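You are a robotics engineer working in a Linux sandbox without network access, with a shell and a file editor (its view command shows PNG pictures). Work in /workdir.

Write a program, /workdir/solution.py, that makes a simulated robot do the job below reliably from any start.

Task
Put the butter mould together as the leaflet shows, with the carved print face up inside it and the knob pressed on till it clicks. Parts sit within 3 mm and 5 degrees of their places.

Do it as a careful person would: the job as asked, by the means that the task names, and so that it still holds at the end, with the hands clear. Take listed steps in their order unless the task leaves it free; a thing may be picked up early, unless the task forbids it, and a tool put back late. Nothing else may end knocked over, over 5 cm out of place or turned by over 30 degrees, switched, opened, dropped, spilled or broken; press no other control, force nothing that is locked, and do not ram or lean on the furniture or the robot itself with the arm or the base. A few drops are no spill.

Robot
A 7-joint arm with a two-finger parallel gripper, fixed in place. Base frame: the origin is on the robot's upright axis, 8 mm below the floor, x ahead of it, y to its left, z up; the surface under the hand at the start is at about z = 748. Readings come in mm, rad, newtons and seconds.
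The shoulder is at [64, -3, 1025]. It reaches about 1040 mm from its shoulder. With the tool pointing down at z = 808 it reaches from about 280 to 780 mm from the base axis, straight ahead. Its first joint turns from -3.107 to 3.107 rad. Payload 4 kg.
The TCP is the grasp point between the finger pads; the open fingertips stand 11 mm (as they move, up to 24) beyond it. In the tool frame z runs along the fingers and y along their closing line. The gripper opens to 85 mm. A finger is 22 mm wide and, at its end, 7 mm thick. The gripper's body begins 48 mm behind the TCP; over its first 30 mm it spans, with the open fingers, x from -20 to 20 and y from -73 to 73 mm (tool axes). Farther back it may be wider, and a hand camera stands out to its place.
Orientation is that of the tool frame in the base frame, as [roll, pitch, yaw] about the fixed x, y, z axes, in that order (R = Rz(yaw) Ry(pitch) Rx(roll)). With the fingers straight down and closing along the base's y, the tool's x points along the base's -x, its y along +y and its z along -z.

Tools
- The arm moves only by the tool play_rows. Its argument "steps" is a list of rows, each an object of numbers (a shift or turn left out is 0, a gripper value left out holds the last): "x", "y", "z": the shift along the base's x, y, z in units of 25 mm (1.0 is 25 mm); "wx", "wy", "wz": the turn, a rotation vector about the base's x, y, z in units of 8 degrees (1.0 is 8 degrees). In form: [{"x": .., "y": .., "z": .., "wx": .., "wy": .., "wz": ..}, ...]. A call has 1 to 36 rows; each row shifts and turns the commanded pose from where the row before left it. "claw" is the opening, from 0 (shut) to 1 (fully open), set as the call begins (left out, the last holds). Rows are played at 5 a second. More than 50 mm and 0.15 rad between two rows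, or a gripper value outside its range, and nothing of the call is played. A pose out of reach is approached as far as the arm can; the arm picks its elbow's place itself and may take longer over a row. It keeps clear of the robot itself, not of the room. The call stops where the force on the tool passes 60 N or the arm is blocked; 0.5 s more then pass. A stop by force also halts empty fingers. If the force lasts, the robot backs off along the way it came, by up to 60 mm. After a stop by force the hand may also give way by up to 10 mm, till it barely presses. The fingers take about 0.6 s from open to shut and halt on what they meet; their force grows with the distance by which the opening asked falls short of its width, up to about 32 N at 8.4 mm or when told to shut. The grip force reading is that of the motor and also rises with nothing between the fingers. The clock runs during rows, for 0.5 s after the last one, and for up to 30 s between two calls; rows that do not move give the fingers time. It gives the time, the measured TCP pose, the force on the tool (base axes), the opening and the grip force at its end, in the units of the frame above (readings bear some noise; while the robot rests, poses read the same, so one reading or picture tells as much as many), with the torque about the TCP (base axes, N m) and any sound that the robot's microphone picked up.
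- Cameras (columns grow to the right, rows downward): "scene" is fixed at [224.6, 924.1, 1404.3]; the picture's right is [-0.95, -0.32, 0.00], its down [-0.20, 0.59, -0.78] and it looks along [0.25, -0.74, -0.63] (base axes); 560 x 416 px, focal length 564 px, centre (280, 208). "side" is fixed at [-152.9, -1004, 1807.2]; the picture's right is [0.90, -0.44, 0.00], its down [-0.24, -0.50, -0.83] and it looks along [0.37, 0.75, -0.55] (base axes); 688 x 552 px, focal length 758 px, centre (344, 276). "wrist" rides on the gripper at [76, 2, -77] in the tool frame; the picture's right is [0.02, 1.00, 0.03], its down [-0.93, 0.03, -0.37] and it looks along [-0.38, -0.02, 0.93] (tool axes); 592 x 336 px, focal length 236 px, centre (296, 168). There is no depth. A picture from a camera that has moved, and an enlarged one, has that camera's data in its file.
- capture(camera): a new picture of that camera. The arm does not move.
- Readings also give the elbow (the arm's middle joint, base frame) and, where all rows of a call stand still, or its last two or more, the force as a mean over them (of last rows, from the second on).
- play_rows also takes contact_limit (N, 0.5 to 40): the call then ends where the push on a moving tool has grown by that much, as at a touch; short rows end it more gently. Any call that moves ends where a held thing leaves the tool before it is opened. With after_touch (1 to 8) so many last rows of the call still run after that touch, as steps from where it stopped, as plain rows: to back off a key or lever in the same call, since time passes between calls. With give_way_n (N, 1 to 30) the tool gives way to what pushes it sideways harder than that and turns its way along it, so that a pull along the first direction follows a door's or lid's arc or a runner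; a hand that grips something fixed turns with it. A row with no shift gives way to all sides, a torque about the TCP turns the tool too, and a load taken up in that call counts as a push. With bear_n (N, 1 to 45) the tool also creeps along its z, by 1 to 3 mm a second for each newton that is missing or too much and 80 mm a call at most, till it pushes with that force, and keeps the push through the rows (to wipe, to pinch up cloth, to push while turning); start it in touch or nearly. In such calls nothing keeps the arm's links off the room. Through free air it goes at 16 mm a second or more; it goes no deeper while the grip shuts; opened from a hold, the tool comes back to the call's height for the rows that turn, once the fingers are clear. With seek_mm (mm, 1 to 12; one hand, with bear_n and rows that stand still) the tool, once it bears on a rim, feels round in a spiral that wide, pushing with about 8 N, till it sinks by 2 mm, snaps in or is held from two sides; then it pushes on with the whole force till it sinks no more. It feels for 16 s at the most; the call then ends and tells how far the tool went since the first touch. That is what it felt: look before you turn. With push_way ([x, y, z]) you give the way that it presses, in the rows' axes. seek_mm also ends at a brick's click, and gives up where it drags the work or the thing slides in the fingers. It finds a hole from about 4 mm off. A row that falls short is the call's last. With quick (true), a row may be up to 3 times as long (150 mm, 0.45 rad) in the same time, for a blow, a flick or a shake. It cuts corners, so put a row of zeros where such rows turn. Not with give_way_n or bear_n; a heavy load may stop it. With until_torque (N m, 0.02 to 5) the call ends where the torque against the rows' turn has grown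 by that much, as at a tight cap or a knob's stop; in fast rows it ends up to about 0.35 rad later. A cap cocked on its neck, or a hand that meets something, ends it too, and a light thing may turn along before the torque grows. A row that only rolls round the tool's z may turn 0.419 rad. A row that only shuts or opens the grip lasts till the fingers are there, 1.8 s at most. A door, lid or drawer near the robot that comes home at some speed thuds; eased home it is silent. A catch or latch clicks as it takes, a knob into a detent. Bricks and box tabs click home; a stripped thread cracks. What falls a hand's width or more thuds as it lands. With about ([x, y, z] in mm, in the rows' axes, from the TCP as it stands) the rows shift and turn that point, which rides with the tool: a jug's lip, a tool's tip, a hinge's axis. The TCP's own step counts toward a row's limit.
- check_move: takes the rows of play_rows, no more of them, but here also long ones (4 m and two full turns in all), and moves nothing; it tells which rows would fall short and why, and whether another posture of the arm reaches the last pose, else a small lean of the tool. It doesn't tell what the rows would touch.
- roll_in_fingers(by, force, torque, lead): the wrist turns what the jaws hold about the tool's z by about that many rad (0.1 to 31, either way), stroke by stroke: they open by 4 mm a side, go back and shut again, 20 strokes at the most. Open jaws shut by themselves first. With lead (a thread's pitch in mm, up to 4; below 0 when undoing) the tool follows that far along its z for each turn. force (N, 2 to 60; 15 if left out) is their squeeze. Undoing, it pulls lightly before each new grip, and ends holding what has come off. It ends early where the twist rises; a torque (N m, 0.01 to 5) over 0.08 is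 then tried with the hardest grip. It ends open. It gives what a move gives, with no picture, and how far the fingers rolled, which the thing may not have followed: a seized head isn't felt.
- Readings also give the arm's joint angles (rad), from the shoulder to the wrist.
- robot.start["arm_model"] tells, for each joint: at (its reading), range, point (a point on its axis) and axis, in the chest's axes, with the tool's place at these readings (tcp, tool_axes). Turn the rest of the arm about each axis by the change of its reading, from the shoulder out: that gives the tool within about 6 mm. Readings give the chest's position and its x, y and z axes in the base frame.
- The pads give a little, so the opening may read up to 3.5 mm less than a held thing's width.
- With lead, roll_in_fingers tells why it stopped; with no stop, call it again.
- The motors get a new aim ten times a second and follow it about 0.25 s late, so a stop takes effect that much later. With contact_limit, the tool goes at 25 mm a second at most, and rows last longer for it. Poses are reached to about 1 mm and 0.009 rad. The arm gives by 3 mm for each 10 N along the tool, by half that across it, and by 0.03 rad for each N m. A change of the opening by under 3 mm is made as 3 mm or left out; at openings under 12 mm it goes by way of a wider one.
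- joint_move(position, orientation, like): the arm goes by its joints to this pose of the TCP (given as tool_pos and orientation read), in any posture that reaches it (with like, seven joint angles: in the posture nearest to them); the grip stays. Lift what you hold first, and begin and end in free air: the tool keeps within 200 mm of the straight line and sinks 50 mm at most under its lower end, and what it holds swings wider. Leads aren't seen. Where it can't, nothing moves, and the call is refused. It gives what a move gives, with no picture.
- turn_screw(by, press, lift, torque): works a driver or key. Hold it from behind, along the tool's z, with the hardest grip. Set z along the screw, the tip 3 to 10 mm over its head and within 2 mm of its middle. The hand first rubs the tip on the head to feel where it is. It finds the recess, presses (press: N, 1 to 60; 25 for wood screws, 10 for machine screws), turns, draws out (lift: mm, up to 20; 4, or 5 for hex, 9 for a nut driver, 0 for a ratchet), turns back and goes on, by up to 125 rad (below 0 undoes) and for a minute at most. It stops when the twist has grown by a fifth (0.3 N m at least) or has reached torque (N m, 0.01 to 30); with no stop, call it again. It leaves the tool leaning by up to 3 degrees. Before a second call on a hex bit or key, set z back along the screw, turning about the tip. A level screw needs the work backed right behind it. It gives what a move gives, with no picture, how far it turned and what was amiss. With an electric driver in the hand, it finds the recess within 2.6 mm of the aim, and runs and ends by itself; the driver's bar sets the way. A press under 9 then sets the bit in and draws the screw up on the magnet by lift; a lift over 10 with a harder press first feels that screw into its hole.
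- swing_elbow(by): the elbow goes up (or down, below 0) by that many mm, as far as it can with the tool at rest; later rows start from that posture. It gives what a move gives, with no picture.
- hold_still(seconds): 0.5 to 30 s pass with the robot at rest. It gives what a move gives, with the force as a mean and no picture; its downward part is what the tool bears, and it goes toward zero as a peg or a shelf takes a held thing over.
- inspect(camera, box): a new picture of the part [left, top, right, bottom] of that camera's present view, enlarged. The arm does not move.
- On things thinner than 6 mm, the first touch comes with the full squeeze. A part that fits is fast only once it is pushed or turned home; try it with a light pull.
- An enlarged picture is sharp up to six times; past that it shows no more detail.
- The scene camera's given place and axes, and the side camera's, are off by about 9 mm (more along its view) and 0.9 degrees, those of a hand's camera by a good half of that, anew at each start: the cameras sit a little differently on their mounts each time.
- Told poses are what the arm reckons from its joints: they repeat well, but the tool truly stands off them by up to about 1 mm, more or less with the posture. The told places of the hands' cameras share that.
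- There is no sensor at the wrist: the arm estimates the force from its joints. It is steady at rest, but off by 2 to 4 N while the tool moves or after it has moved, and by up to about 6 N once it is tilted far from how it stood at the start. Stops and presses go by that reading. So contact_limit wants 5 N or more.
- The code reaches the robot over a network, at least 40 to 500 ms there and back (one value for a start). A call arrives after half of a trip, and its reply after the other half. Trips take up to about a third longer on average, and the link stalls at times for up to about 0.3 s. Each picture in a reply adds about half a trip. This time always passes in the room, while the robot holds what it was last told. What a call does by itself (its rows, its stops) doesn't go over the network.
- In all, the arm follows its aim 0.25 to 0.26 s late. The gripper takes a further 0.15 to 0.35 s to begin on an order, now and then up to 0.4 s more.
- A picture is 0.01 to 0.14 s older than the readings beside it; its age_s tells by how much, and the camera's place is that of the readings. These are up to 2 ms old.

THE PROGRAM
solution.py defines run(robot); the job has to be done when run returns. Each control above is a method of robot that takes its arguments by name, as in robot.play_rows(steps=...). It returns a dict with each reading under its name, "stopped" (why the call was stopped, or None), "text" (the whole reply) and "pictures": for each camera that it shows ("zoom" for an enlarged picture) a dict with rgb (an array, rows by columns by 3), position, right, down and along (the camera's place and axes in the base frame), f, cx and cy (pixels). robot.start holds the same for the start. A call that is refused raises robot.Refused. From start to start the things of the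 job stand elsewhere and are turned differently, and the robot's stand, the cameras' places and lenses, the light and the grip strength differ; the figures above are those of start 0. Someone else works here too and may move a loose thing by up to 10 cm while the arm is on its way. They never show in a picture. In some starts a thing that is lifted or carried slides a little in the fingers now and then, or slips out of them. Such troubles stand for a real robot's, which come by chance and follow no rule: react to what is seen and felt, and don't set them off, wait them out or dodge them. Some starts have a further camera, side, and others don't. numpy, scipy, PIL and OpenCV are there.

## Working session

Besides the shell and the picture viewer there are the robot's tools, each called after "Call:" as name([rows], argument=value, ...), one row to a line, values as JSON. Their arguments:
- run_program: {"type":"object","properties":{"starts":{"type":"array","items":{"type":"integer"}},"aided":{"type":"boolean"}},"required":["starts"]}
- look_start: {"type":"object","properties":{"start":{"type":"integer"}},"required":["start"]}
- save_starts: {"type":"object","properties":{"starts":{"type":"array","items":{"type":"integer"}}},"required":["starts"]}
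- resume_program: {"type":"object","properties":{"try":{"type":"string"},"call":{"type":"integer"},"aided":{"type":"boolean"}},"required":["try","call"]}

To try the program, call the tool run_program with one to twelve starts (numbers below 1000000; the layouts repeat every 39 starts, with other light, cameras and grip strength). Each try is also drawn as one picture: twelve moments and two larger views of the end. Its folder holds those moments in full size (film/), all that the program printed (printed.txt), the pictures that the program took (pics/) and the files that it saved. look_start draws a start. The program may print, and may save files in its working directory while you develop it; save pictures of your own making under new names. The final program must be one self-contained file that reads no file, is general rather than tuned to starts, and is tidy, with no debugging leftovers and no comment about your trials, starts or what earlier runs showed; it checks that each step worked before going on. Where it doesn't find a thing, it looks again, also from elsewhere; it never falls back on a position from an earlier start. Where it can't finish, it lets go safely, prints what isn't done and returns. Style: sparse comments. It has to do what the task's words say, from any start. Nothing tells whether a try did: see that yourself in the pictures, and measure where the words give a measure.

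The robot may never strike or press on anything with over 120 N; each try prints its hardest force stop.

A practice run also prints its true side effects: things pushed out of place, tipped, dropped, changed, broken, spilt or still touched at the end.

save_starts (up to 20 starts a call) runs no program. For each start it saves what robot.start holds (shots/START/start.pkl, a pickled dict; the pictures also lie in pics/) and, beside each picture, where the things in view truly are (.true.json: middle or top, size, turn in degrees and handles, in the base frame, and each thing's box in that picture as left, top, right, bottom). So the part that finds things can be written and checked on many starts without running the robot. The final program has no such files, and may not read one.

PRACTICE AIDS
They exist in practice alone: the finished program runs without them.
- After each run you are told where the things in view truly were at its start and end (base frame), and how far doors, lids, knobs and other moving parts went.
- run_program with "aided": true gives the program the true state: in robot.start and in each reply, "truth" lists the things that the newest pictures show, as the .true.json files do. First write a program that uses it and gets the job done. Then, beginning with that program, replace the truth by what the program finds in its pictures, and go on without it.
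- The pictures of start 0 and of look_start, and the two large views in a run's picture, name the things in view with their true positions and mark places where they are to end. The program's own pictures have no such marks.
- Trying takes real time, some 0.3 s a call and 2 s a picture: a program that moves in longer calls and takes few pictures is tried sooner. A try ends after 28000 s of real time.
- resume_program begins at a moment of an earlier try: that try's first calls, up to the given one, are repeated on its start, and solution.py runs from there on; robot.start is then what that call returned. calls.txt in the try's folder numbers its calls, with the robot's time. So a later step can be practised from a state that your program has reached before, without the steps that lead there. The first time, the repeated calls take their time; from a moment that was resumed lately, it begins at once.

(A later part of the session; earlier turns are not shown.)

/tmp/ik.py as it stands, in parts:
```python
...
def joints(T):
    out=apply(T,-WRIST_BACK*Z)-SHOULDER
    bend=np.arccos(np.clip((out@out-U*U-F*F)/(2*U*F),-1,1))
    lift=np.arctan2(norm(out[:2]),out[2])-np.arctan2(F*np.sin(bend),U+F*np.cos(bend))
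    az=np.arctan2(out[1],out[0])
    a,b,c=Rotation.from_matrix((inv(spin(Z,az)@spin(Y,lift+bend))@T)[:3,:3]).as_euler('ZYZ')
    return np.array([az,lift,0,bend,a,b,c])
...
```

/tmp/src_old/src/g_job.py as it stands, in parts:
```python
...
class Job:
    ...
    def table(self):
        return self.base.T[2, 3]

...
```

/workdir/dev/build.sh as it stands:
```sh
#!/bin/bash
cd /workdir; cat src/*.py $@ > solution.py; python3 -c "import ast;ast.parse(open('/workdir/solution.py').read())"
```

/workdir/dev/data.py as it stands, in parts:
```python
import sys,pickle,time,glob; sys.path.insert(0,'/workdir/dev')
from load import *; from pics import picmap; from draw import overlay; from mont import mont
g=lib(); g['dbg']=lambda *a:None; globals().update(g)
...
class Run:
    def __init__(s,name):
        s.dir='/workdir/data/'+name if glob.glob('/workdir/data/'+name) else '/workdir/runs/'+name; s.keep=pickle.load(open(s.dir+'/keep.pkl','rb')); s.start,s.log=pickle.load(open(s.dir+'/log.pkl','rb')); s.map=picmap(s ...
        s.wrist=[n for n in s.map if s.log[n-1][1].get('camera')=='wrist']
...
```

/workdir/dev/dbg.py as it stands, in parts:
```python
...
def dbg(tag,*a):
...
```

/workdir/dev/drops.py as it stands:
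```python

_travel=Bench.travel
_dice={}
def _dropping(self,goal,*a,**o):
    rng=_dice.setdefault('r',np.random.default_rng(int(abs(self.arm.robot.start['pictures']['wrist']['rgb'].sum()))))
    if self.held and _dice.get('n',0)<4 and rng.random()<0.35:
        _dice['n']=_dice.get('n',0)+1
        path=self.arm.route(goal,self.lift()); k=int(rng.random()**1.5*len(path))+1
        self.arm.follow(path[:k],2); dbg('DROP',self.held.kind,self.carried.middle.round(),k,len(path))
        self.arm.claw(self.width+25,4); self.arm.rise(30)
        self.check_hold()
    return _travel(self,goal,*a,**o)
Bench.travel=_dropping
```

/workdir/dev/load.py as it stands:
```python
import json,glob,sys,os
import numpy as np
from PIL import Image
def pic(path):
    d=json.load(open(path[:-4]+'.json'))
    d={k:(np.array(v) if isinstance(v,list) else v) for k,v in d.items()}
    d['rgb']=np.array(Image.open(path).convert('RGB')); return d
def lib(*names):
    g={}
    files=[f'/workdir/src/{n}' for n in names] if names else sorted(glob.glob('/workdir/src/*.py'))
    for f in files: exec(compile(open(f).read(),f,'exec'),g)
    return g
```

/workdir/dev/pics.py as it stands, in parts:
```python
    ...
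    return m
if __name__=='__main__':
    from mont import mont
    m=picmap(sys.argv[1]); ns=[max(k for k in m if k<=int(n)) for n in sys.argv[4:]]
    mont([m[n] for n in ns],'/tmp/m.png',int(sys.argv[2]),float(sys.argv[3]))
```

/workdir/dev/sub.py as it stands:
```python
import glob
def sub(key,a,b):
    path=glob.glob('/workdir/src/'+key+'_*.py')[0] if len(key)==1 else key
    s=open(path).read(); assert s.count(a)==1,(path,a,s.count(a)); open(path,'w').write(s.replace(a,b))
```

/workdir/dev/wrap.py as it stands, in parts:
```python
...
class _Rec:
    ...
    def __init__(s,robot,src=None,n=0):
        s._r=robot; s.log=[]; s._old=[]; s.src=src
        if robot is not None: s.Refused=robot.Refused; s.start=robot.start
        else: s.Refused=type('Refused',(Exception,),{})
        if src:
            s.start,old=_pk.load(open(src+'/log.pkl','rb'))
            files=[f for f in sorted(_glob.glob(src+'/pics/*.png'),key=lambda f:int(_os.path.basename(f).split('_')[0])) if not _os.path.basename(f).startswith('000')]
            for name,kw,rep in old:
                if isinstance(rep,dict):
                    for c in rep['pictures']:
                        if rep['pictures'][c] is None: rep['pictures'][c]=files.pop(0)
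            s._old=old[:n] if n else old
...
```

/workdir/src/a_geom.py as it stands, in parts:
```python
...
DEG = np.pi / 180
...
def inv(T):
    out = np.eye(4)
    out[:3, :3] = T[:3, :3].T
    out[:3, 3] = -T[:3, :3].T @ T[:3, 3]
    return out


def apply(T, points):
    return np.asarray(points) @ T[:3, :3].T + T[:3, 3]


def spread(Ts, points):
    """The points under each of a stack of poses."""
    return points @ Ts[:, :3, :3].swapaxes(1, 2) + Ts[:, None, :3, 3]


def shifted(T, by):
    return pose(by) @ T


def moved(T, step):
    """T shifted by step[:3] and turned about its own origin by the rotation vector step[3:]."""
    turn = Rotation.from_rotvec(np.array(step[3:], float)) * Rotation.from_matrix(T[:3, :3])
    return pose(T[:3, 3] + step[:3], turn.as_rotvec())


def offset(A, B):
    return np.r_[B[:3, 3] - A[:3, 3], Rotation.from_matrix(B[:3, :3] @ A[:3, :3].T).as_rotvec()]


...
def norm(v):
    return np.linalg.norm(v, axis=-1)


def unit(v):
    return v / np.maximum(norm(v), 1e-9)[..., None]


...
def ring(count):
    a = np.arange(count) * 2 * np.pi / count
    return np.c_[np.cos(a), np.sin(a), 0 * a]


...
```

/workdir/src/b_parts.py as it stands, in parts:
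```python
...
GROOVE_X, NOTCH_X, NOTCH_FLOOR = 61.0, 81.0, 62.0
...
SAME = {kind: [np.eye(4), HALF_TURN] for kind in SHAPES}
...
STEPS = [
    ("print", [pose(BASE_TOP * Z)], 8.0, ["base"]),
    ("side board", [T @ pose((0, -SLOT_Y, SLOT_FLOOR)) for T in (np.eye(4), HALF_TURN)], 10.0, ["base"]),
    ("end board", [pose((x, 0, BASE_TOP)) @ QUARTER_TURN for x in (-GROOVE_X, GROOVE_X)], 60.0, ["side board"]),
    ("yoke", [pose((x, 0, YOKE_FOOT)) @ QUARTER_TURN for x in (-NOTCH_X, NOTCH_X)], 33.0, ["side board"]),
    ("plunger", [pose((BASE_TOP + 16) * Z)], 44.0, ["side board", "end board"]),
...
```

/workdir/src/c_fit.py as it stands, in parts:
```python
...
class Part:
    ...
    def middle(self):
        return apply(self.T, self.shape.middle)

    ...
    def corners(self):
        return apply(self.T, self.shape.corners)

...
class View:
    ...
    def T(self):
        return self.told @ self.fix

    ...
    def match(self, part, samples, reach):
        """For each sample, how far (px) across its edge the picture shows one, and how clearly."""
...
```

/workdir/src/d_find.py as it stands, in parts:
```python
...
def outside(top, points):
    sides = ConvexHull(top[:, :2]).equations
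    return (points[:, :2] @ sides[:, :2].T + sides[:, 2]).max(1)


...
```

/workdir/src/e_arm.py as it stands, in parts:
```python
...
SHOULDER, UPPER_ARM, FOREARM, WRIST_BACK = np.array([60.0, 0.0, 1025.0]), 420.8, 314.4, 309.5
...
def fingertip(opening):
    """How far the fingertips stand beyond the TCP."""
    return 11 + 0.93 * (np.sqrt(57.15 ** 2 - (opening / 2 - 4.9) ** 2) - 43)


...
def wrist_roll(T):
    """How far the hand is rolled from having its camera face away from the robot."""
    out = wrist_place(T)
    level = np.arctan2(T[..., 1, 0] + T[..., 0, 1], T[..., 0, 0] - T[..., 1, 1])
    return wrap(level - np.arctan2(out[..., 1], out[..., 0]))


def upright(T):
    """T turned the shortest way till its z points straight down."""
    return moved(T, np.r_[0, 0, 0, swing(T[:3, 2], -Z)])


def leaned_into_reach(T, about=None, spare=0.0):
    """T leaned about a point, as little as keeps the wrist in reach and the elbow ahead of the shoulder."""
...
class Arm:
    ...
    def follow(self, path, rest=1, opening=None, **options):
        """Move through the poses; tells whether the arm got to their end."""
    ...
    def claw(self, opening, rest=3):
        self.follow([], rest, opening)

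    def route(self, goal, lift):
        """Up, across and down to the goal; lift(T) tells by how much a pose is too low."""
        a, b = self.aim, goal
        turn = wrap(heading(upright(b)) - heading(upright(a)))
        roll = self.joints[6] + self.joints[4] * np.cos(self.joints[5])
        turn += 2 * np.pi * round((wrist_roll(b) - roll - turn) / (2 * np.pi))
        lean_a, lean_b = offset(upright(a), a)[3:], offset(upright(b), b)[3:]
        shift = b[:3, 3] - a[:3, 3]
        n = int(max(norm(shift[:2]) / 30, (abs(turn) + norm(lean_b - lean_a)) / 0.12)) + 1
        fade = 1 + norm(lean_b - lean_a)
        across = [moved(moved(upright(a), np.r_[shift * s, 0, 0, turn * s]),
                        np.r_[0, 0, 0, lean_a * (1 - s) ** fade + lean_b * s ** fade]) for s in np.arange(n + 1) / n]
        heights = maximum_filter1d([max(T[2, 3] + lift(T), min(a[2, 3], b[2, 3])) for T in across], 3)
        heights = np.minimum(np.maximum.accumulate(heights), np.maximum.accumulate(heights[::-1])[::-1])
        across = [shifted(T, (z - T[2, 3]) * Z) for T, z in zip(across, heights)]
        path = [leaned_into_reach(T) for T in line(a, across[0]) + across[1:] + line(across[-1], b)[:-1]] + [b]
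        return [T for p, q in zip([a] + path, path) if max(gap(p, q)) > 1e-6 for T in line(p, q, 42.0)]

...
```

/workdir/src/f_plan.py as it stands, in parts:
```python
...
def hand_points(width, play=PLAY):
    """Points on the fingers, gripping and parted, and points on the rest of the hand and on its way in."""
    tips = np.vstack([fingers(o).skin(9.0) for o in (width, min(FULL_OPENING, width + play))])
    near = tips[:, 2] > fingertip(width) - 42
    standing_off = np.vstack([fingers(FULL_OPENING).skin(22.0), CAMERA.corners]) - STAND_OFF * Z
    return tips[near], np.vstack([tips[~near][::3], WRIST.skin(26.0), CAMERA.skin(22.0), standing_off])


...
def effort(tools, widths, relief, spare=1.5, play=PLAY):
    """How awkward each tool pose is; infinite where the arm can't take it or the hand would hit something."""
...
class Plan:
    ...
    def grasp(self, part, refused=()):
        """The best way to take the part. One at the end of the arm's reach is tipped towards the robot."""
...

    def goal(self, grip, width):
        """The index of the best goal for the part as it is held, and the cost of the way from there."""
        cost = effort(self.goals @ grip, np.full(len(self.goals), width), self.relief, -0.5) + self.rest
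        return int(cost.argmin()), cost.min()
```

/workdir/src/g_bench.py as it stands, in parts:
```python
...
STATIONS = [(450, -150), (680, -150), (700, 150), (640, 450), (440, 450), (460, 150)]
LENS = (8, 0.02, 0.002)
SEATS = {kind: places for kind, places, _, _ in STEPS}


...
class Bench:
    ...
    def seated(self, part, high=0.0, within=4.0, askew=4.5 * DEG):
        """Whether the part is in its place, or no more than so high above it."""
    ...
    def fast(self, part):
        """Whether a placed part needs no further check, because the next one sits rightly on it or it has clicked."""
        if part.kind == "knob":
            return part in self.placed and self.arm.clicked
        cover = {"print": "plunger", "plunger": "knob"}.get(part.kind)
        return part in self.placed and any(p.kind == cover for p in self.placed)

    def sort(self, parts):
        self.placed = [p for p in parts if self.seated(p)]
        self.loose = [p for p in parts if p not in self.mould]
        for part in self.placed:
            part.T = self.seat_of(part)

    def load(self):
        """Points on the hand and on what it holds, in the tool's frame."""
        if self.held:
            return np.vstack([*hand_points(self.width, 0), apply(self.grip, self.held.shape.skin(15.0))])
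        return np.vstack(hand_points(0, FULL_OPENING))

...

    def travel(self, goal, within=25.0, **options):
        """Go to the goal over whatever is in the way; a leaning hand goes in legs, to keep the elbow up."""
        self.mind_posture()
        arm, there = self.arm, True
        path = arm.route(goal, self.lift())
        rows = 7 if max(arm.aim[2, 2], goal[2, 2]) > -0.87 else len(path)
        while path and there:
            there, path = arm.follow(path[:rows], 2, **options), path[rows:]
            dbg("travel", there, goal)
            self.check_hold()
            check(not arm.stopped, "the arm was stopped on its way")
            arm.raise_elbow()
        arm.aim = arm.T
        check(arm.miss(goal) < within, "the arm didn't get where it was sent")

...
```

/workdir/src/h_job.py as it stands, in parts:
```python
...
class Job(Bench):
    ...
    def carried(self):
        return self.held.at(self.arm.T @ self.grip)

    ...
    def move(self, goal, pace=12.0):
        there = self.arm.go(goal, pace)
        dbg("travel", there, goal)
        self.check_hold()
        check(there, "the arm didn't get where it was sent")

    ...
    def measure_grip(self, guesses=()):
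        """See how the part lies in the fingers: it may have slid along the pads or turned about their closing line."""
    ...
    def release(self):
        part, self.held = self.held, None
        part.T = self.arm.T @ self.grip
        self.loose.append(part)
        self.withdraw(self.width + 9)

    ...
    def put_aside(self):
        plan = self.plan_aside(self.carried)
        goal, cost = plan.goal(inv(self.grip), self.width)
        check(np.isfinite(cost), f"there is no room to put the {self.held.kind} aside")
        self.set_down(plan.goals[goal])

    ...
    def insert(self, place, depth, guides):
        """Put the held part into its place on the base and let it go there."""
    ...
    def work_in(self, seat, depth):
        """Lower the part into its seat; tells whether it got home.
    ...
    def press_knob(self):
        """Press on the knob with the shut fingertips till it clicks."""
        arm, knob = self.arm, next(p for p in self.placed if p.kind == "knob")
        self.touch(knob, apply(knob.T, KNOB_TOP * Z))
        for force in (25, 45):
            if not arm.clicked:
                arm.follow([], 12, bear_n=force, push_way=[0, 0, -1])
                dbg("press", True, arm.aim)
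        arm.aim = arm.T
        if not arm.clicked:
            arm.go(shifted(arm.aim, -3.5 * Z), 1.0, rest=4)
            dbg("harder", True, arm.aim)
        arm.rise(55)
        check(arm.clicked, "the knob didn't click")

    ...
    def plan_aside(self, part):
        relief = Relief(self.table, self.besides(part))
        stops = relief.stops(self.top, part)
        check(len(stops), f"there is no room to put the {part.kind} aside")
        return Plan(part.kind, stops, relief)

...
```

```bash
cd /workdir && cat > dev/lay.py <<'E'
import sys; sys.path.insert(0,'/workdir/dev')
from data import *
def layouts():
    out={}
    for d in sorted(glob.glob('/workdir/data/02[2-9]_*')+glob.glob('/workdir/data/03*')):
        n=int(d.split('start')[1])
        try: keep=pickle.load(open(d+'/keep.pkl','rb'))
        except Exception: continue
        top=[k[3] for k in keep if k[1]=='review'][0]; g=[k for k in keep if k[1]=='grip'][0]
        out.setdefault(n%39,(d,top,[Part(*p) for p in g[-1]]+[Part(g[2],shifted(g[3],-28*Z))]))
    return dict(sorted(out.items()))
def canvas(top,parts,S=0.27):
    x0=top[:,0].min()-20; base=[p for p in parts if p.kind=='base'][0]; y0=base.middle[1]+470
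    f=lambda P: np.int32(np.c_[(y0-np.atleast_2d(P)[:,1])*S,(x0+470-np.atleast_2d(P)[:,0])*S])
    im=np.full((int(470*S),int(940*S),3),255,np.uint8); cv2.fillConvexPoly(im,cv2.convexHull(f(top)),(200,220,250))
    for p in sorted(parts,key=lambda p:p.corners[:,2].max()):
        cv2.fillConvexPoly(im,cv2.convexHull(f(p.corners)),{'yoke':(120,0,0),'knob':(0,0,0),'base':(220,170,90),'block':(190,180,160),'leaflet':(240,240,240)}.get(p.kind,(200,120,40)))
    return im,f
def sheet(tiles,cols=5):
    from PIL import Image
    while len(tiles)%cols: tiles.append(tiles[0]*0)
    Image.fromarray(np.vstack([np.hstack([np.pad(t,((0,1),(0,2),(0,0))) for t in tiles[i:i+cols]]) for i in range(0,len(tiles),cols)])).save('/tmp/m.png')
if __name__=='__main__':
    tiles=[]
    for n,(d,top,parts) in layouts().items():
        im,f=canvas(top,parts); cv2.putText(im,str(n),(2,14),0,0.5,(255,0,0),1); tiles.append(im)
        print(n,[(p.kind[0],int(-outside(top,p.middle[None])[0])) for p in parts if p.kind in('yoke','knob','base')],end='; ')
    sheet(tiles)
E
python3 dev/lay.py
```

```text
Traceback (most recent call last):
  File "/workdir/dev/lay.py", line 25, in <module>
    for n,(d,top,parts) in layouts().items():
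                           ~~~~~~~^^
  File "/workdir/dev/lay.py", line 9, in layouts
    top=[k[3] for k in keep if k[1]=='review'][0]; g=[k for k in keep if k[1]=='grip'][0]
                                                     ~~~~~~~~~~~~~~~~~~~~~~~~~~~~~~~~~^^^
IndexError: list index out of range
```

View /tmp/m.png

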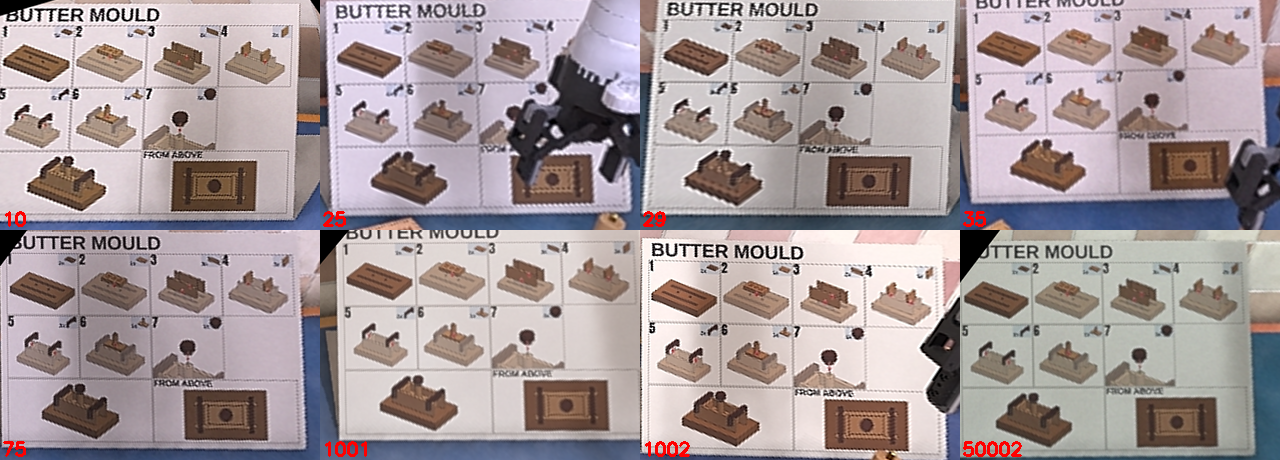

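```bash
cd /workdir && python3 - <<'E'
import sys; sys.path.insert(0,'dev')
from sub import sub
sub('dev/lay.py',"        top=[k[3]","        if not [k for k in keep if k[1]=='grip']: continue\n        top=[k[3]")
E
python3 dev/lay.py
```

```text
0 [('b', 108), ('y', 144), ('y', 35), ('k', 249)]; 1 [('b', 132), ('y', 36), ('y', 39), ('k', 241)]; 2 [('b', 151), ('y', 30), ('y', 39), ('k', 37)]; 3 [('b', 115), ('y', 84), ('y', 119), ('k', 262)]; 4 [('b', 155), ('y', 222), ('y', 276), ('k', 19)]; 5 [('b', 153), ('y', 51), ('y', 8), ('k', 244)]; 6 [('b', 140), ('y', 12), ('y', 27), ('k', 290)]; 7 [('b', 132), ('y', 3), ('y', 10), ('k', 289)]; 8 [('b', 159), ('y', 45), ('y', 43), ('k', 284)]; 9 [('b', 167), ('y', 16), ('y', 47), ('k', 201)]; 10 [('b', 213), ('y', 30), ('y', 55), ('k', 288)]; 11 [('b', 105), ('y', 26), ('y', 47), ('k', 290)]; 12 [('b', 230), ('y', 25), ('y', 62), ('k', 51)]; 13 [('b', 122), ('y', 86), ('y', 286), ('k', 271)]; 14 [('b', 156), ('y', 30), ('y', 59), ('k', 25)]; 15 [('b', 135), ('y', 22), ('y', 24), ('k', 243)]; 16 [('b', 162), ('y', 47), ('y', 41), ('k', 243)]; 17 [('b', 136), ('y', 271), ('k', 286), ('y', 0)]; 18 [('b', 145), ('y', 19), ('y', 27), ('k', 26)]; 19 [('b', 160), ('y', 25), ('y', 30), ('k', 280)]; 20 [('b', 141), ('y', 12), ('y', 94), ('k', 13)]; 21 [('b', 156), ('y', 39), ('y', 87), ('k', 12)]; 22 [('b', 195), ('y', 46), ('y', 49), ('k', 256)]; 23 [('b', 178), ('y', 26), ('y', 48), ('k', 319)]; 24 [('b', 149), ('y', 3), ('y', 273), ('k', 277)]; 25 [('b', 166), ('y', 27), ('y', 17), ('k', 24)]; 26 [('b', 149), ('y', 22), ('y', 311), ('k', 305)]; 27 [('b', 167), ('y', 30), ('y', 41), ('k', 277)]; 28 [('b', 165), ('y', 28), ('y', 16), ('k', 48)]; 29 [('b', 132), ('y', 27), ('y', 19), ('k', 267)]; 30 [('b', 110), ('y', 36), ('y', 162),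 ('k', 18)]; 31 [('b', 155), ('y', 39), ('y', 242), ('k', 14)]; 32 [('b', 172), ('y', 14), ('y', 66), ('k', 299)]; 33 [('b', 152), ('y', 24), ('y', 49), ('k', 274)]; 34 [('b', 117), ('y', 22), ('y', 15), ('k', 287)]; 35 [('b', 185), ('y', 318), ('y', 18), ('k', 32)]; 36 [('b', 166), ('y', 94), ('k', 32), ('y', 23)]; 37 [('b', 141), ('y', 47), ('y', 269), ('k', 29)]; 38 [('b', 134), ('y', 68), ('y', 71), ('k', 228)]; 
```

View /tmp/m.png

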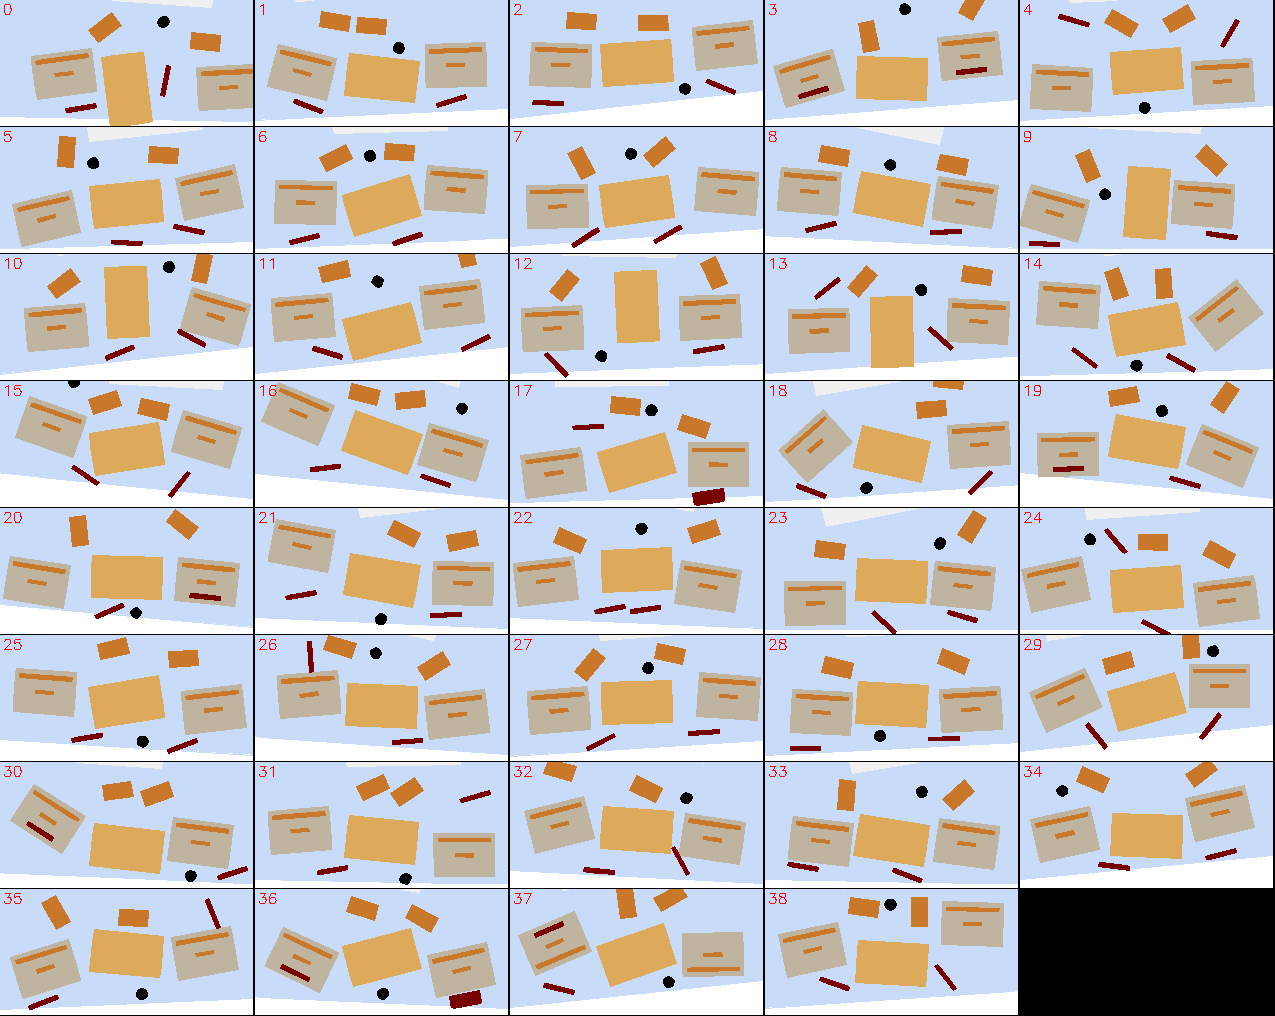

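```bash
cd /workdir && for r in 030_start3016 029_start3014 030_start3026; do n=$(grep -n "look plunger" data/$r/log.txt | tail -1 | cut -d: -f1); tail -n +$n data/$r/log.txt | sed 's/ \+/ /g; s/0\././g' | grep -v "down\|shut\|goal\|way round\|rival" | cut -c1-165 | head -21; echo; done
```

```text
#194 342s look plunger [-.8 .357 -.372 -.002 .002 .001] .89 lean 7.56 .78
#198 349s settled [ .41 .117 .769 -.002 .003 -.003] 2
#202 353s inhand [-.136 .996 -.668 -.002 .012 -.001] .76 [624.]
#205 359s inhand [ .008 -.006 3.356 .002 .009 .032] .81 [612.]
#206 359s tracked [-.37 .535 .528 . . -. ] .69 18.04
#206 359s mould [-.374 .552 .664 -. . -. ] .86 [-.417 -.321 -.284 -. -. .003] .91
#207 362s settled [ .097 .026 48.354 -.003 -.002 . ] 0
#208 364s lower [-.1 .2 -2.4] [-.002 -. -. ] F [-1.4, -2.0, -4.0] op 27.6 
#210 364s inhand [-.045 .208 .118 -.001 -.004 -.001] .78 [588.]
#210 364s height 38.44 41.0 [ .099 .326 -. ]
#212 369s lower [ .7 -.2 5.4] [-.007 -.001 .002] STOP F [-2.2, -.5, -.7] op 27.6 
#217 375s placed plunger [ .336 .741 .52 .002 -.005 -.004] .8
#220 380s look knob [-.411 -.015 -.483 . . -. ] .96 lean 7.84 .81
#223 387s settled [ .069 -.858 .13 -.001 -.003 -.005] 1
#227 391s inhand [ .329 -.082 -.632 -.002 .008 -.023] .93 [42.]
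#230 395s inhand [-.543 -.144 -.095 . -.007 -.002] .92 [456.]
#231 395s tracked [ .039 -.345 -.018 -. -. -.005] .9 11.86
#231 395s mould [ .117 -.451 -.083 -. -. -.005] .89 [-.192 .59 -.093 . -. -.001] .82
#233 399s settled [-.022 -.017 15.944 -.004 -.005 -.003] 1
#235 402s lower [.4 .5 1.7] [-.003 -.006 -.003] F [-4.7, -3.2, 9.4] op 4.8 
#240 408s placed knob [-.137 .542 1.013 .005 .004 -. ] .94

#243 405s look plunger [ .794 -.62 -.428 -.001 -.002 .003] .86 lean 7.6 .87
#245 411s settled [ .609 -.579 .696 -.002 -.002 .004] 0
#249 414s inhand [-.4 .992 .08 -.001 .001 .001] .85 [624.]
#252 420s inhand [ .056 -.487 .276 .001 .006 .003] .8 [624.]
#253 420s tracked [ .043 .319 .109 -. -. . ] .94 17.98
#253 420s mould [ .123 .297 .146 -. -.001 .001] .87 [-.262 .068 -.098 -. . .001] .85
#259 429s settled [ .467 -.324 47.793 -.001 -.001 . ] 4
#260 430s lower [-.3 . -3.2] [-.001 -.001 .002] F [.2, -.7, -.2] op 27.6 
#262 430s inhand [-.203 .3 .295 -.001 -.003 .001] .78 [636.]
#262 430s height 37.52 41.0 [ .222 .007 -. ]
#263 435s lower [-.1 -.4 -.5] [-.001 .002 -.001] F [-1.6, -1.2, 5.2] op 27.6 
#268 441s placed plunger [ .016 -.682 .653 -.01 .008 -.002] .77
#271 446s look knob [-.404 -.021 -.175 -. . . ] .92 lean 7.23 .81
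#273 452s settled [ .042 -.142 .269 .002 .002 .001] 0
#277 456s inhand [-.057 -.042 -.622 .002 .001 .013] .94 [42.]
#280 461s inhand [ .834 -.029 -.206 -. .006 .006] .9 [42.]
#281 461s tracked [ .274 .165 -.023 -. -. .001] .3 .83
#281 461s mould [ .336 .165 -.006 -. -. .001] .82 [ .149 .08 .137 -. -. -. ] .71
#287 469s settled [ .111 .485 14.881 .004 .002 -.001] 4
#289 473s lower [1. .4 1.2] [ .003 . -.001] F [-2.4, -1.2, 9.9] op 4.3 
#294 478s placed knob [ .308 .026 1.46 -.005 .006 -. ] .93

#189 372s look plunger [ .355 -.918 -.756 -.002 -. .006] .91 lean 7.62 .81
#191 379s settled [-.022 .314 .074 .002 .003 . ] 0
#195 383s inhand [ .167 -.36 .212 .003 .022 -.003] .81 [636.]
#198 389s inhand [-.169 .14 -.528 .001 -.01 .006] .8 [612.]
#199 389s tracked [ .034 -.244 .198 . . -. ] .94 18.17
#199 389s mould [ .021 -.213 .241 . . -. ] .88 [-.13 .424 -.377 -. -. -.003] .88
#200 393s settled [-.019 -.275 48.593 -.001 .004 -.002] 0
#201 395s lower [ .3 -. -2.6] [-.001 .004 -.002] F [1.6, .2, .2] op 27.5 
#203 395s inhand [-.123 -.081 -.923 -.003 -.016 .004] .71 [624.]
#203 395s height 39.32 41.0 [ 1.149 -.437 . ]
#204 400s lower [ .8 -.1 1.1] [ .007 .014 -.006] F [-.8, .0, 7.1] op 27.5 
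#209 406s placed plunger [ .778 -.286 .529 -.004 .005 .012] .81
#212 412s look knob [ .112 .156 -.438 . . -. ] .94 lean 7.38 .81
#214 419s settled [ .509 -.493 -.115 -.003 -.001 .001] 0
#218 423s inhand [ .505 .203 -.174 .001 .001 -.029] .95 [42.]
#221 429s inhand [-.003 .011 -.503 -. .005 .013] .93 [432.]
#222 429s tracked [-.073 .288 .216 -. . -.004] .76 7.76
#222 429s mould [-.136 .302 .195 -. . -.003] .79 [ .653 .149 -.284 . -. -.005] .79
#223 432s settled [ .209 -.105 14.467 -.002 -.003 -. ] 0
#224 434s lower [.5 .3 1.8] [ .001 -.005 .002] F [-.7, -.4, 9.7] op 42.2 
#229 441s placed knob [.689 .408 .971 .006 .003 . ] .94
```

```bash
cd /workdir && cat > /tmp/e.py <<'E'
import sys; sys.path.insert(0,'dev')
from sub import sub
sub('e','''    def route(self, goal, lift):
        """Up, across and down to the goal; lift(T) tells by how much a pose is too low."""
''','''    def route(self, goal, lift, detour=0 * Z, ramp=0.0):
        """Up, across and down to the goal; lift(T) tells by how much a pose is too low.

        The way across begins with the detour, and its first step may climb by as much as the ramp.
        """
''')
sub('e','''        shift = b[:3, 3] - a[:3, 3]
        n = int(max(norm(shift[:2]) / 30, (abs(turn) + norm(lean_b - lean_a)) / 0.12)) + 1
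        fade = 1 + norm(lean_b - lean_a)
        across = [moved(moved(upright(a), np.r_[shift * s, 0, 0, turn * s]),
                        np.r_[0, 0, 0, lean_a * (1 - s) ** fade + lean_b * s ** fade]) for s in np.arange(n + 1) / n]
''','''        bends = np.array([0 * Z, detour, b[:3, 3] - a[:3, 3]])
        gone = np.cumsum([0, *(norm(np.diff(bends[:, :2], axis=0)) + 1e-6)])
        n = int(max(gone[-1] / 30, (abs(turn) + norm(lean_b - lean_a)) / 0.12)) + 1
        fade = 1 + norm(lean_b - lean_a)
        across = [moved(moved(upright(a), np.r_[[np.interp(s * gone[-1], gone, c) for c in bends.T], 0, 0, turn * s]),
                        np.r_[0, 0, 0, lean_a * (1 - s) ** fade + lean_b * s ** fade]) for s in np.arange(n + 1) / n]
''')
sub('e','''        across = [shifted(T, (z - T[2, 3]) * Z) for T, z in zip(across, heights)]
''','''        heights[0] -= np.clip(heights[0] - a[2, 3], 0, ramp)
        across = [shifted(T, (z - T[2, 3]) * Z) for T, z in zip(across, heights)]
''')
sub('g','''    def travel(self, goal, within=25.0, **options):
''','''    def peril(self, path):
        """The length of a path, with those stretches counting most from which the held part could fall off the table."""
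        Ts = np.array([self.arm.aim, *path]) @ self.grip
        middles = spread(Ts, self.held.shape.middle[None])[:, 0]
        fall = spread(Ts, self.held.shape.corners)[..., 2].min(1) - self.table
        risk = 0.03 + np.exp(-(np.minimum(outside(self.top, middles), 0) / (40 + 0.5 * fall)) ** 2)
        steps = norm(np.diff(middles, axis=0)) + 100 * norm(np.diff(Ts[:, :3, 2], axis=0))
        return steps @ (risk[:-1] + risk[1:]) / 2

    def route(self, goal):
        """The way to the goal. A part is carried well inside the table's rim."""
        lift = self.lift()
        if not self.held:
            return self.arm.route(goal, lift)
        return min((self.arm.route(goal, lift, detour, 24) for detour in DETOURS), key=self.peril)

    def travel(self, goal, within=25.0, **options):
''')
sub('g','''        arm, there = self.arm, True
        path = arm.route(goal, self.lift())
''','''        arm, there, path = self.arm, True, self.route(goal)
''')
sub('g','''LENS = (8, 0.02, 0.002)
''','''LENS = (8, 0.02, 0.002)
DETOURS = np.vstack([0 * Z, 80 * ring(12), 150 * ring(12)])
''')
sub('g','{"print": "plunger", "plunger": "knob"}','{"print": "end board", "plunger": "knob"}')
sub('g','because the next one sits rightly on it or it has clicked','because later ones hold it in or it has clicked')
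sub('f','''    def goal(self, grip, width):
        """The index of the best goal for the part as it is held, and the cost of the way from there."""
        cost = effort(self.goals @ grip, np.full(len(self.goals), width), self.relief, -0.5) + self.rest
        return int(cost.argmin()), cost.min()
''','''    def goal(self, part, grip, width):
        """The index of the best goal for the part as it is held, and the cost of the way from there."""
        cost = effort(self.goals @ grip, np.full(len(self.goals), width), self.relief, -0.5) + self.rest
        chosen = int((cost + 0.003 * norm(self.goals[:, :2, 3] - part.middle[:2])).argmin())
        return chosen, cost[chosen]
''')
sub('h','''        plan = self.plan_aside(self.carried)
        goal, cost = plan.goal(inv(self.grip), self.width)''','''        plan = self.plan_aside(self.carried)
        goal, cost = plan.goal(self.carried, inv(self.grip), self.width)''')
sub('h','''            goal, cost = plan.goal(inv(self.grip), self.width)''','''            goal, cost = plan.goal(self.carried, inv(self.grip), self.width)''')
sub('h','''        """Press on the knob with the shut fingertips till it clicks."""
        arm, knob = self.arm, next(p for p in self.placed if p.kind == "knob")
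''','''        """Press on the knob with the shut fingertips till it clicks, a little inward as the arm yields outward."""
        arm, knob = self.arm, next(p for p in self.placed if p.kind == "knob")
        way = -unit(Z + 0.2 * unit((knob.middle - SHOULDER) * (1, 1, 0)))
''')
sub('h','push_way=[0, 0, -1]','push_way=way.tolist()')
sub('dev/drops.py','self.arm.route(goal,self.lift())','self.route(goal)')
E
python3 /tmp/e.py && dev/build.sh dev/dbg.py dev/wrap.py && cat dev/load.py && cat > dev/routes.py <<'E'
import sys; sys.path.insert(0,'/workdir/dev')
from lay import *
class R: pass
tiles=[]; tot=collections.defaultdict(list)
for n,(d,top,parts) in layouts().items():
    r=R(); r.start=pickle.load(open(d+'/log.pkl','rb'))[0]; j=Job(r); j.top=top; j.table=top[0,2]
    j.base=[p for p in parts if p.kind=='base'][0]; j.sort(parts); j.arm.joints=[0,0,0,0,0,1,0]
    im,f=canvas(top,parts); cv2.putText(im,str(n),(2,14),0,0.5,(255,0,0),1)
    for kind,places,depth,_ in STEPS:
        places=list(places)
        for p in [p for p in j.loose if p.kind==kind]:
            seats=[j.base.T@pl@s for pl in places for s in SAME[kind]]; k=0
            if kind in('yoke','knob'):
                plan=j.plan(p,seats,False); gr=plan.grasp(p)
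                if np.isfinite(gr.cost):
                    j.loose.remove(p); j.held,j.grip,j.width=p,inv(gr.tool),gr.width; j.arm.aim=shifted(p.T@gr.tool,28*Z); j.arm.joints[6]=wrist_roll(j.arm.aim)
                    k,_=plan.goal(p,gr.tool,gr.width); goal=leaned_into_reach(shifted(seats[k],(depth+22)*Z)@gr.tool)
                    t=time.time(); path=j.route(goal); t=time.time()-t
                    tot[kind].append((j.peril(j.arm.route(goal,j.lift())),j.peril(path),t))
                    P=np.array([j.arm.aim,*path])[:,:3,3]; cv2.polylines(im,[f(P)],False,(255,0,0) if kind=='yoke' else (0,0,255),1)
                    j.held=None; j.loose.append(p)
            j.loose.remove(p); p.T=seats[k]; places.pop(k//len(SAME[kind])); j.placed.append(p)
    tiles.append(im)
sheet(tiles)
for k,v in tot.items(): print(k,np.mean(v,0),np.max(v,0))
E
python3 dev/routes.py
```

```text
import json,glob,sys,os
import numpy as np
from PIL import Image
def pic(path):
    d=json.load(open(path[:-4]+'.json'))
    d={k:(np.array(v) if isinstance(v,list) else v) for k,v in d.items()}
    d['rgb']=np.array(Image.open(path).convert('RGB')); return d
def lib(*names):
    g={}
    files=[f'/workdir/src/{n}' for n in names] if names else sorted(glob.glob('/workdir/src/*.py'))
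    for f in files: exec(compile(open(f).read(),f,'exec'),g)
    return g
yoke [112.792  75.044   0.239] [347.964 177.747   0.414]
knob [83.145 72.042  0.219] [264.371 189.592   0.288]
```

View /tmp/m.png

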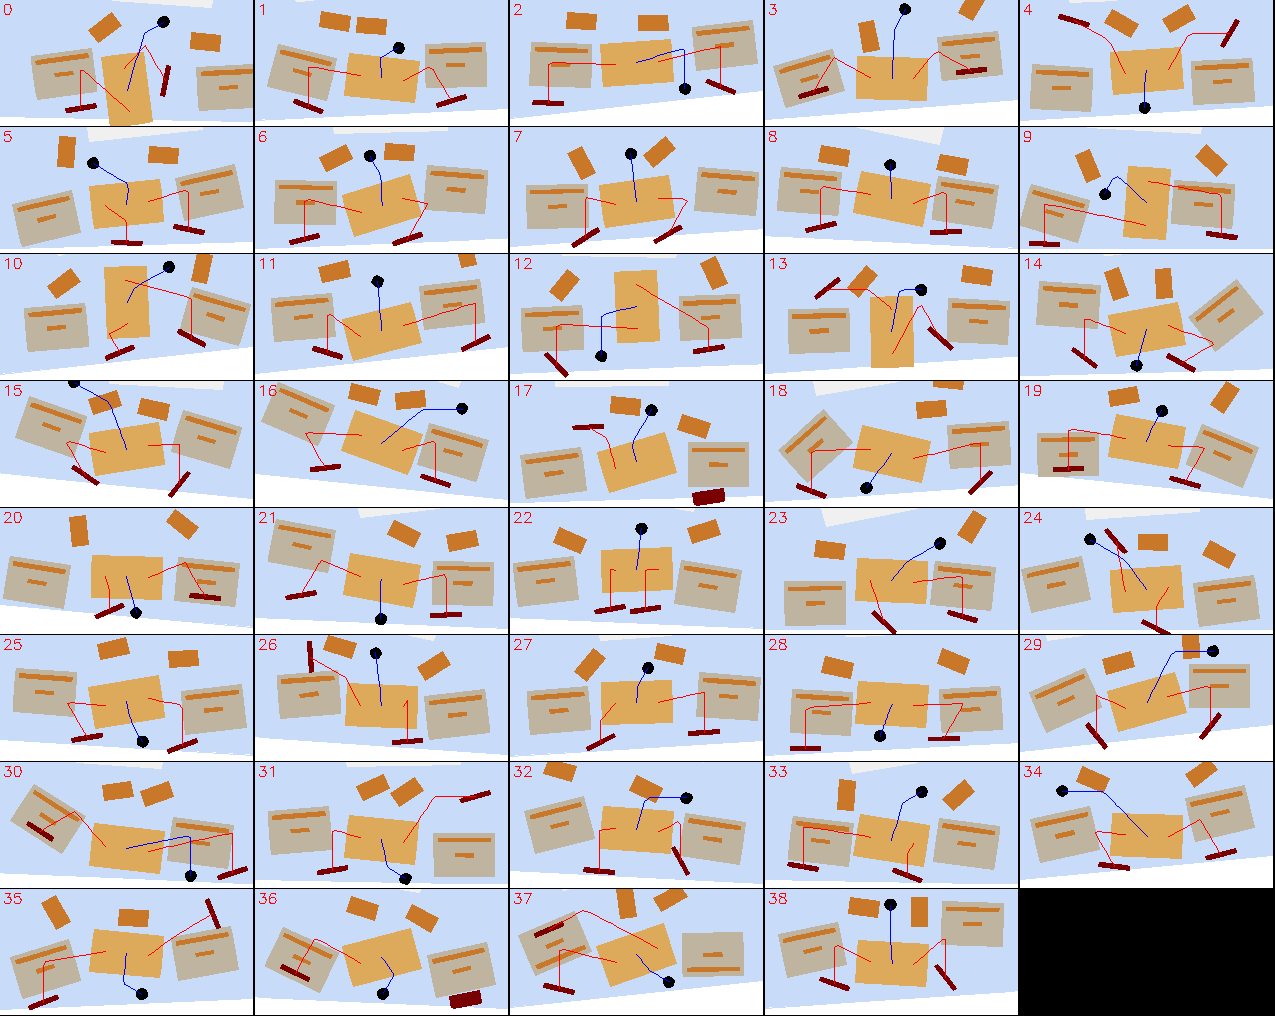

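```bash
cd /workdir && cat > dev/slides.py <<'E'
import re,glob,sys,collections,numpy as np
picks=collections.Counter(); outs=collections.Counter(); sl=collections.defaultdict(list); area=collections.defaultdict(list)
for f in sorted(sum((glob.glob(f'/workdir/data/{p}_*/log.txt') for p in sys.argv[1:]),[])):
    kind=None; free=False
    for l in open(f).read().splitlines():
        m=re.match(r'#\d+ \d+s look ([a-z ]+) \[',l)
        if m: kind=m[1]
        if ' shut ' in l: picks[kind]+=1; free=True; first=True
        if ' lower ' in l: free=False
        if 'slipped out' in l: outs[kind]+=1
        m=re.match(r'#\d+ \d+s inhand \[(.*?)\] [\d.]+ \[(.*)\]',l)
        if m and free:
            v=np.array(m[1].split(),float)
            if first: area[kind].append(float(m[2])); first=False
            if np.linalg.norm(v[:3])>4: sl[kind].append((round(v[0]),round(v[2]),round(v[4]*57)))
for k in picks: print(k,'picks',picks[k],'out',outs[k],'area',np.median(area[k]),'slides',sl[k])
E
python3 dev/slides.py 017 019 020 021 022 027 028 029 030
```

```text
print picks 81 out 4 area 288.0 slides [(0, 7, 0), (-1, 7, 0), (0, 7, 2), (0, 4, 1), (0, 10, 0)]
side board picks 142 out 3 area 864.0 slides [(2, 9, 1), (-1, 4, 0), (0, 18, 0), (0, 6, 0), (0, 6, 0), (-1, 26, 0), (0, 21, 0), (0, 4, 0), (0, 7, 0), (0, 4, 0), (3, 4, -1), (0, 28, 0), (0, 10, 0), (0, 22, 0), (0, 5, 0), (2, 20, 0), (0, 5, 0), (0, 10, 0), (0, 4, 0), (0, 5, 0), (0, 8, 0)]
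end board picks 145 out 2 area 864.0 slides [(-1, 19, 1), (-1, 18, -2), (0, 6, -1), (2, 27, 0), (0, 5, 0), (-1, 15, -2), (0, 5, -1), (-46, -3, -60), (0, 10, -1), (0, 4, 0), (-1, 25, -2)]
yoke picks 155 out 8 area 288.0 slides [(0, 5, 1), (0, 5, 0), (0, 6, 1), (0, 4, 0), (-41, 2, -27), (12, 8, 21), (1, 4, 2), (0, 6, 0)]
plunger picks 59 out 0 area 612.0 slides [(-1, 4, -1), (1, 8, 0), (3, 26, 0)]
knob picks 62 out 1 area 408.0 slides [(2, 13, 0)]
```

```bash
cd /workdir && cp -r src old/src_031 && cat > /tmp/e.py <<'E'
import sys; sys.path.insert(0,'dev')
from sub import sub
sub('f','''        cost = 120 / np.maximum(area, 1) + (norm(centre - weight) / 45) ** 2
''','''        deep = fingertip(width) - ((centre - tools[:, :3, 3]) * tools[:, :3, 2]).sum(1)
        cost = 120 / np.maximum(area, 1) + (norm(centre - weight) / 45) ** 2 + 1.2 / np.maximum(deep, 3)
''')
sub('b','''GROOVE_X, NOTCH_X, NOTCH_FLOOR = 61.0, 81.0, 62.0
''','''GROOVE_X, NOTCH_X, NOTCH_FLOOR, NOTCH_DEPTH = 61.0, 81.0, 62.0, 8.0
''')
sub('h','''HOVER = 22.0
''','''HOVER, PAY_OUT = 22.0, 21.0
''')
sub('h','''            if self.work_in(seat, depth):
                self.release()''','''            if self.straddle(seat, depth) if part.kind == "yoke" else self.work_in(seat, depth):
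                self.release()''')
sub('h','''    def line_up(self, seat, depth):
''','''    def straddle(self, seat, depth):
        """Set a yoke astride the boards and let it down between the eased fingers, which hold it too deep to follow."""
        arm = self.arm
        high = depth + 5 - apply(inv(self.grip), hand_points(self.width)[0])[:, 2].min()
        if high < 5:
            return self.work_in(seat, depth)
        if not self.work_in(shifted(seat, high * Z), depth - high):
            return False
        arm.claw(self.width + 3, 4)
        self.grip, on_rim = inv(arm.T) @ seat, shifted(seat, NOTCH_DEPTH * Z)
        seen = self.measure_grip([inv(arm.T) @ on_rim])
        dbg("paid out", high, offset(seat, self.carried.T))
        if seen and self.seated(self.carried):
            return True
        self.move(shifted(arm.aim, NOTCH_DEPTH * Z))
        arm.claw(0, 4)
        self.grip = inv(arm.T) @ on_rim
        seen = self.measure_grip([inv(arm.T) @ seat])
        dbg("retaken", offset(seat, self.carried.T))
        return seen and self.seated(self.carried, NOTCH_DEPTH + 4) \\
            and (self.seated(self.carried) or self.work_in(seat, NOTCH_DEPTH))

    def line_up(self, seat, depth):
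''')
sub('h','''        seats = [self.base.T @ place for place in places]
''','''        seats = [shifted(self.base.T @ place, PAY_OUT * (kind == "yoke") * Z) for place in places]
''')
E
python3 /tmp/e.py && dev/build.sh dev/dbg.py dev/wrap.py && cat > /tmp/g.py <<'E'
import sys; sys.path.insert(0,'/workdir/dev')
from lay import *
class R: pass
out=collections.defaultdict(collections.Counter)
for n,(d,top,parts) in layouts().items():
    r=R(); r.start=pickle.load(open(d+'/log.pkl','rb'))[0]; j=Job(r); j.top=top; j.table=top[0,2]
    j.base=[p for p in parts if p.kind=='base'][0]; j.sort(parts)
    for kind,places,depth,_ in STEPS:
        places=list(places)
        for p in [p for p in j.loose if p.kind==kind]:
            seats=[j.base.T@pl@s for pl in places for s in SAME[kind]]; k=0
            plan=j.plan(p,[shifted(s,PAY_OUT*(kind=='yoke')*Z) for s in seats],False); gr=plan.grasp(p)
            if np.isfinite(gr.cost):
                k,_=plan.goal(p,gr.square,gr.width); out[kind][round(apply(gr.square,fingertip(gr.width)*Z)[2]),round(np.arccos(-gr.square[2,2])/DEG)]+=1
            else: out[kind]['inf %d'%n]+=1
            j.loose.remove(p); p.T=seats[k]; places.pop(k//len(SAME[kind])); j.placed.append(p)
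for k,v in out.items(): print(k,dict(v))
E
python3 /tmp/g.py
```

```text
print {(6, 8): 16, (6, 15): 3, (2, 0): 17, (8, 15): 1, (8, 8): 1, (11, 8): 1}
side board {(34, 0): 65, (34, 8): 8, (37, 23): 2, (37, 15): 1, (45, 38): 1, (34, 15): 1}
end board {(24, 0): 74, (28, 8): 2, (30, 15): 1, (36, 23): 1}
yoke {(15, 0): 55, (18, 0): 6, (15, 8): 6, (24, 0): 6, (21, 8): 2, 'inf 17': 1, (27, 8): 1, 'inf 36': 1}
plunger {(29, 8): 39}
knob {(5, 8): 37, (5, 15): 2}
```

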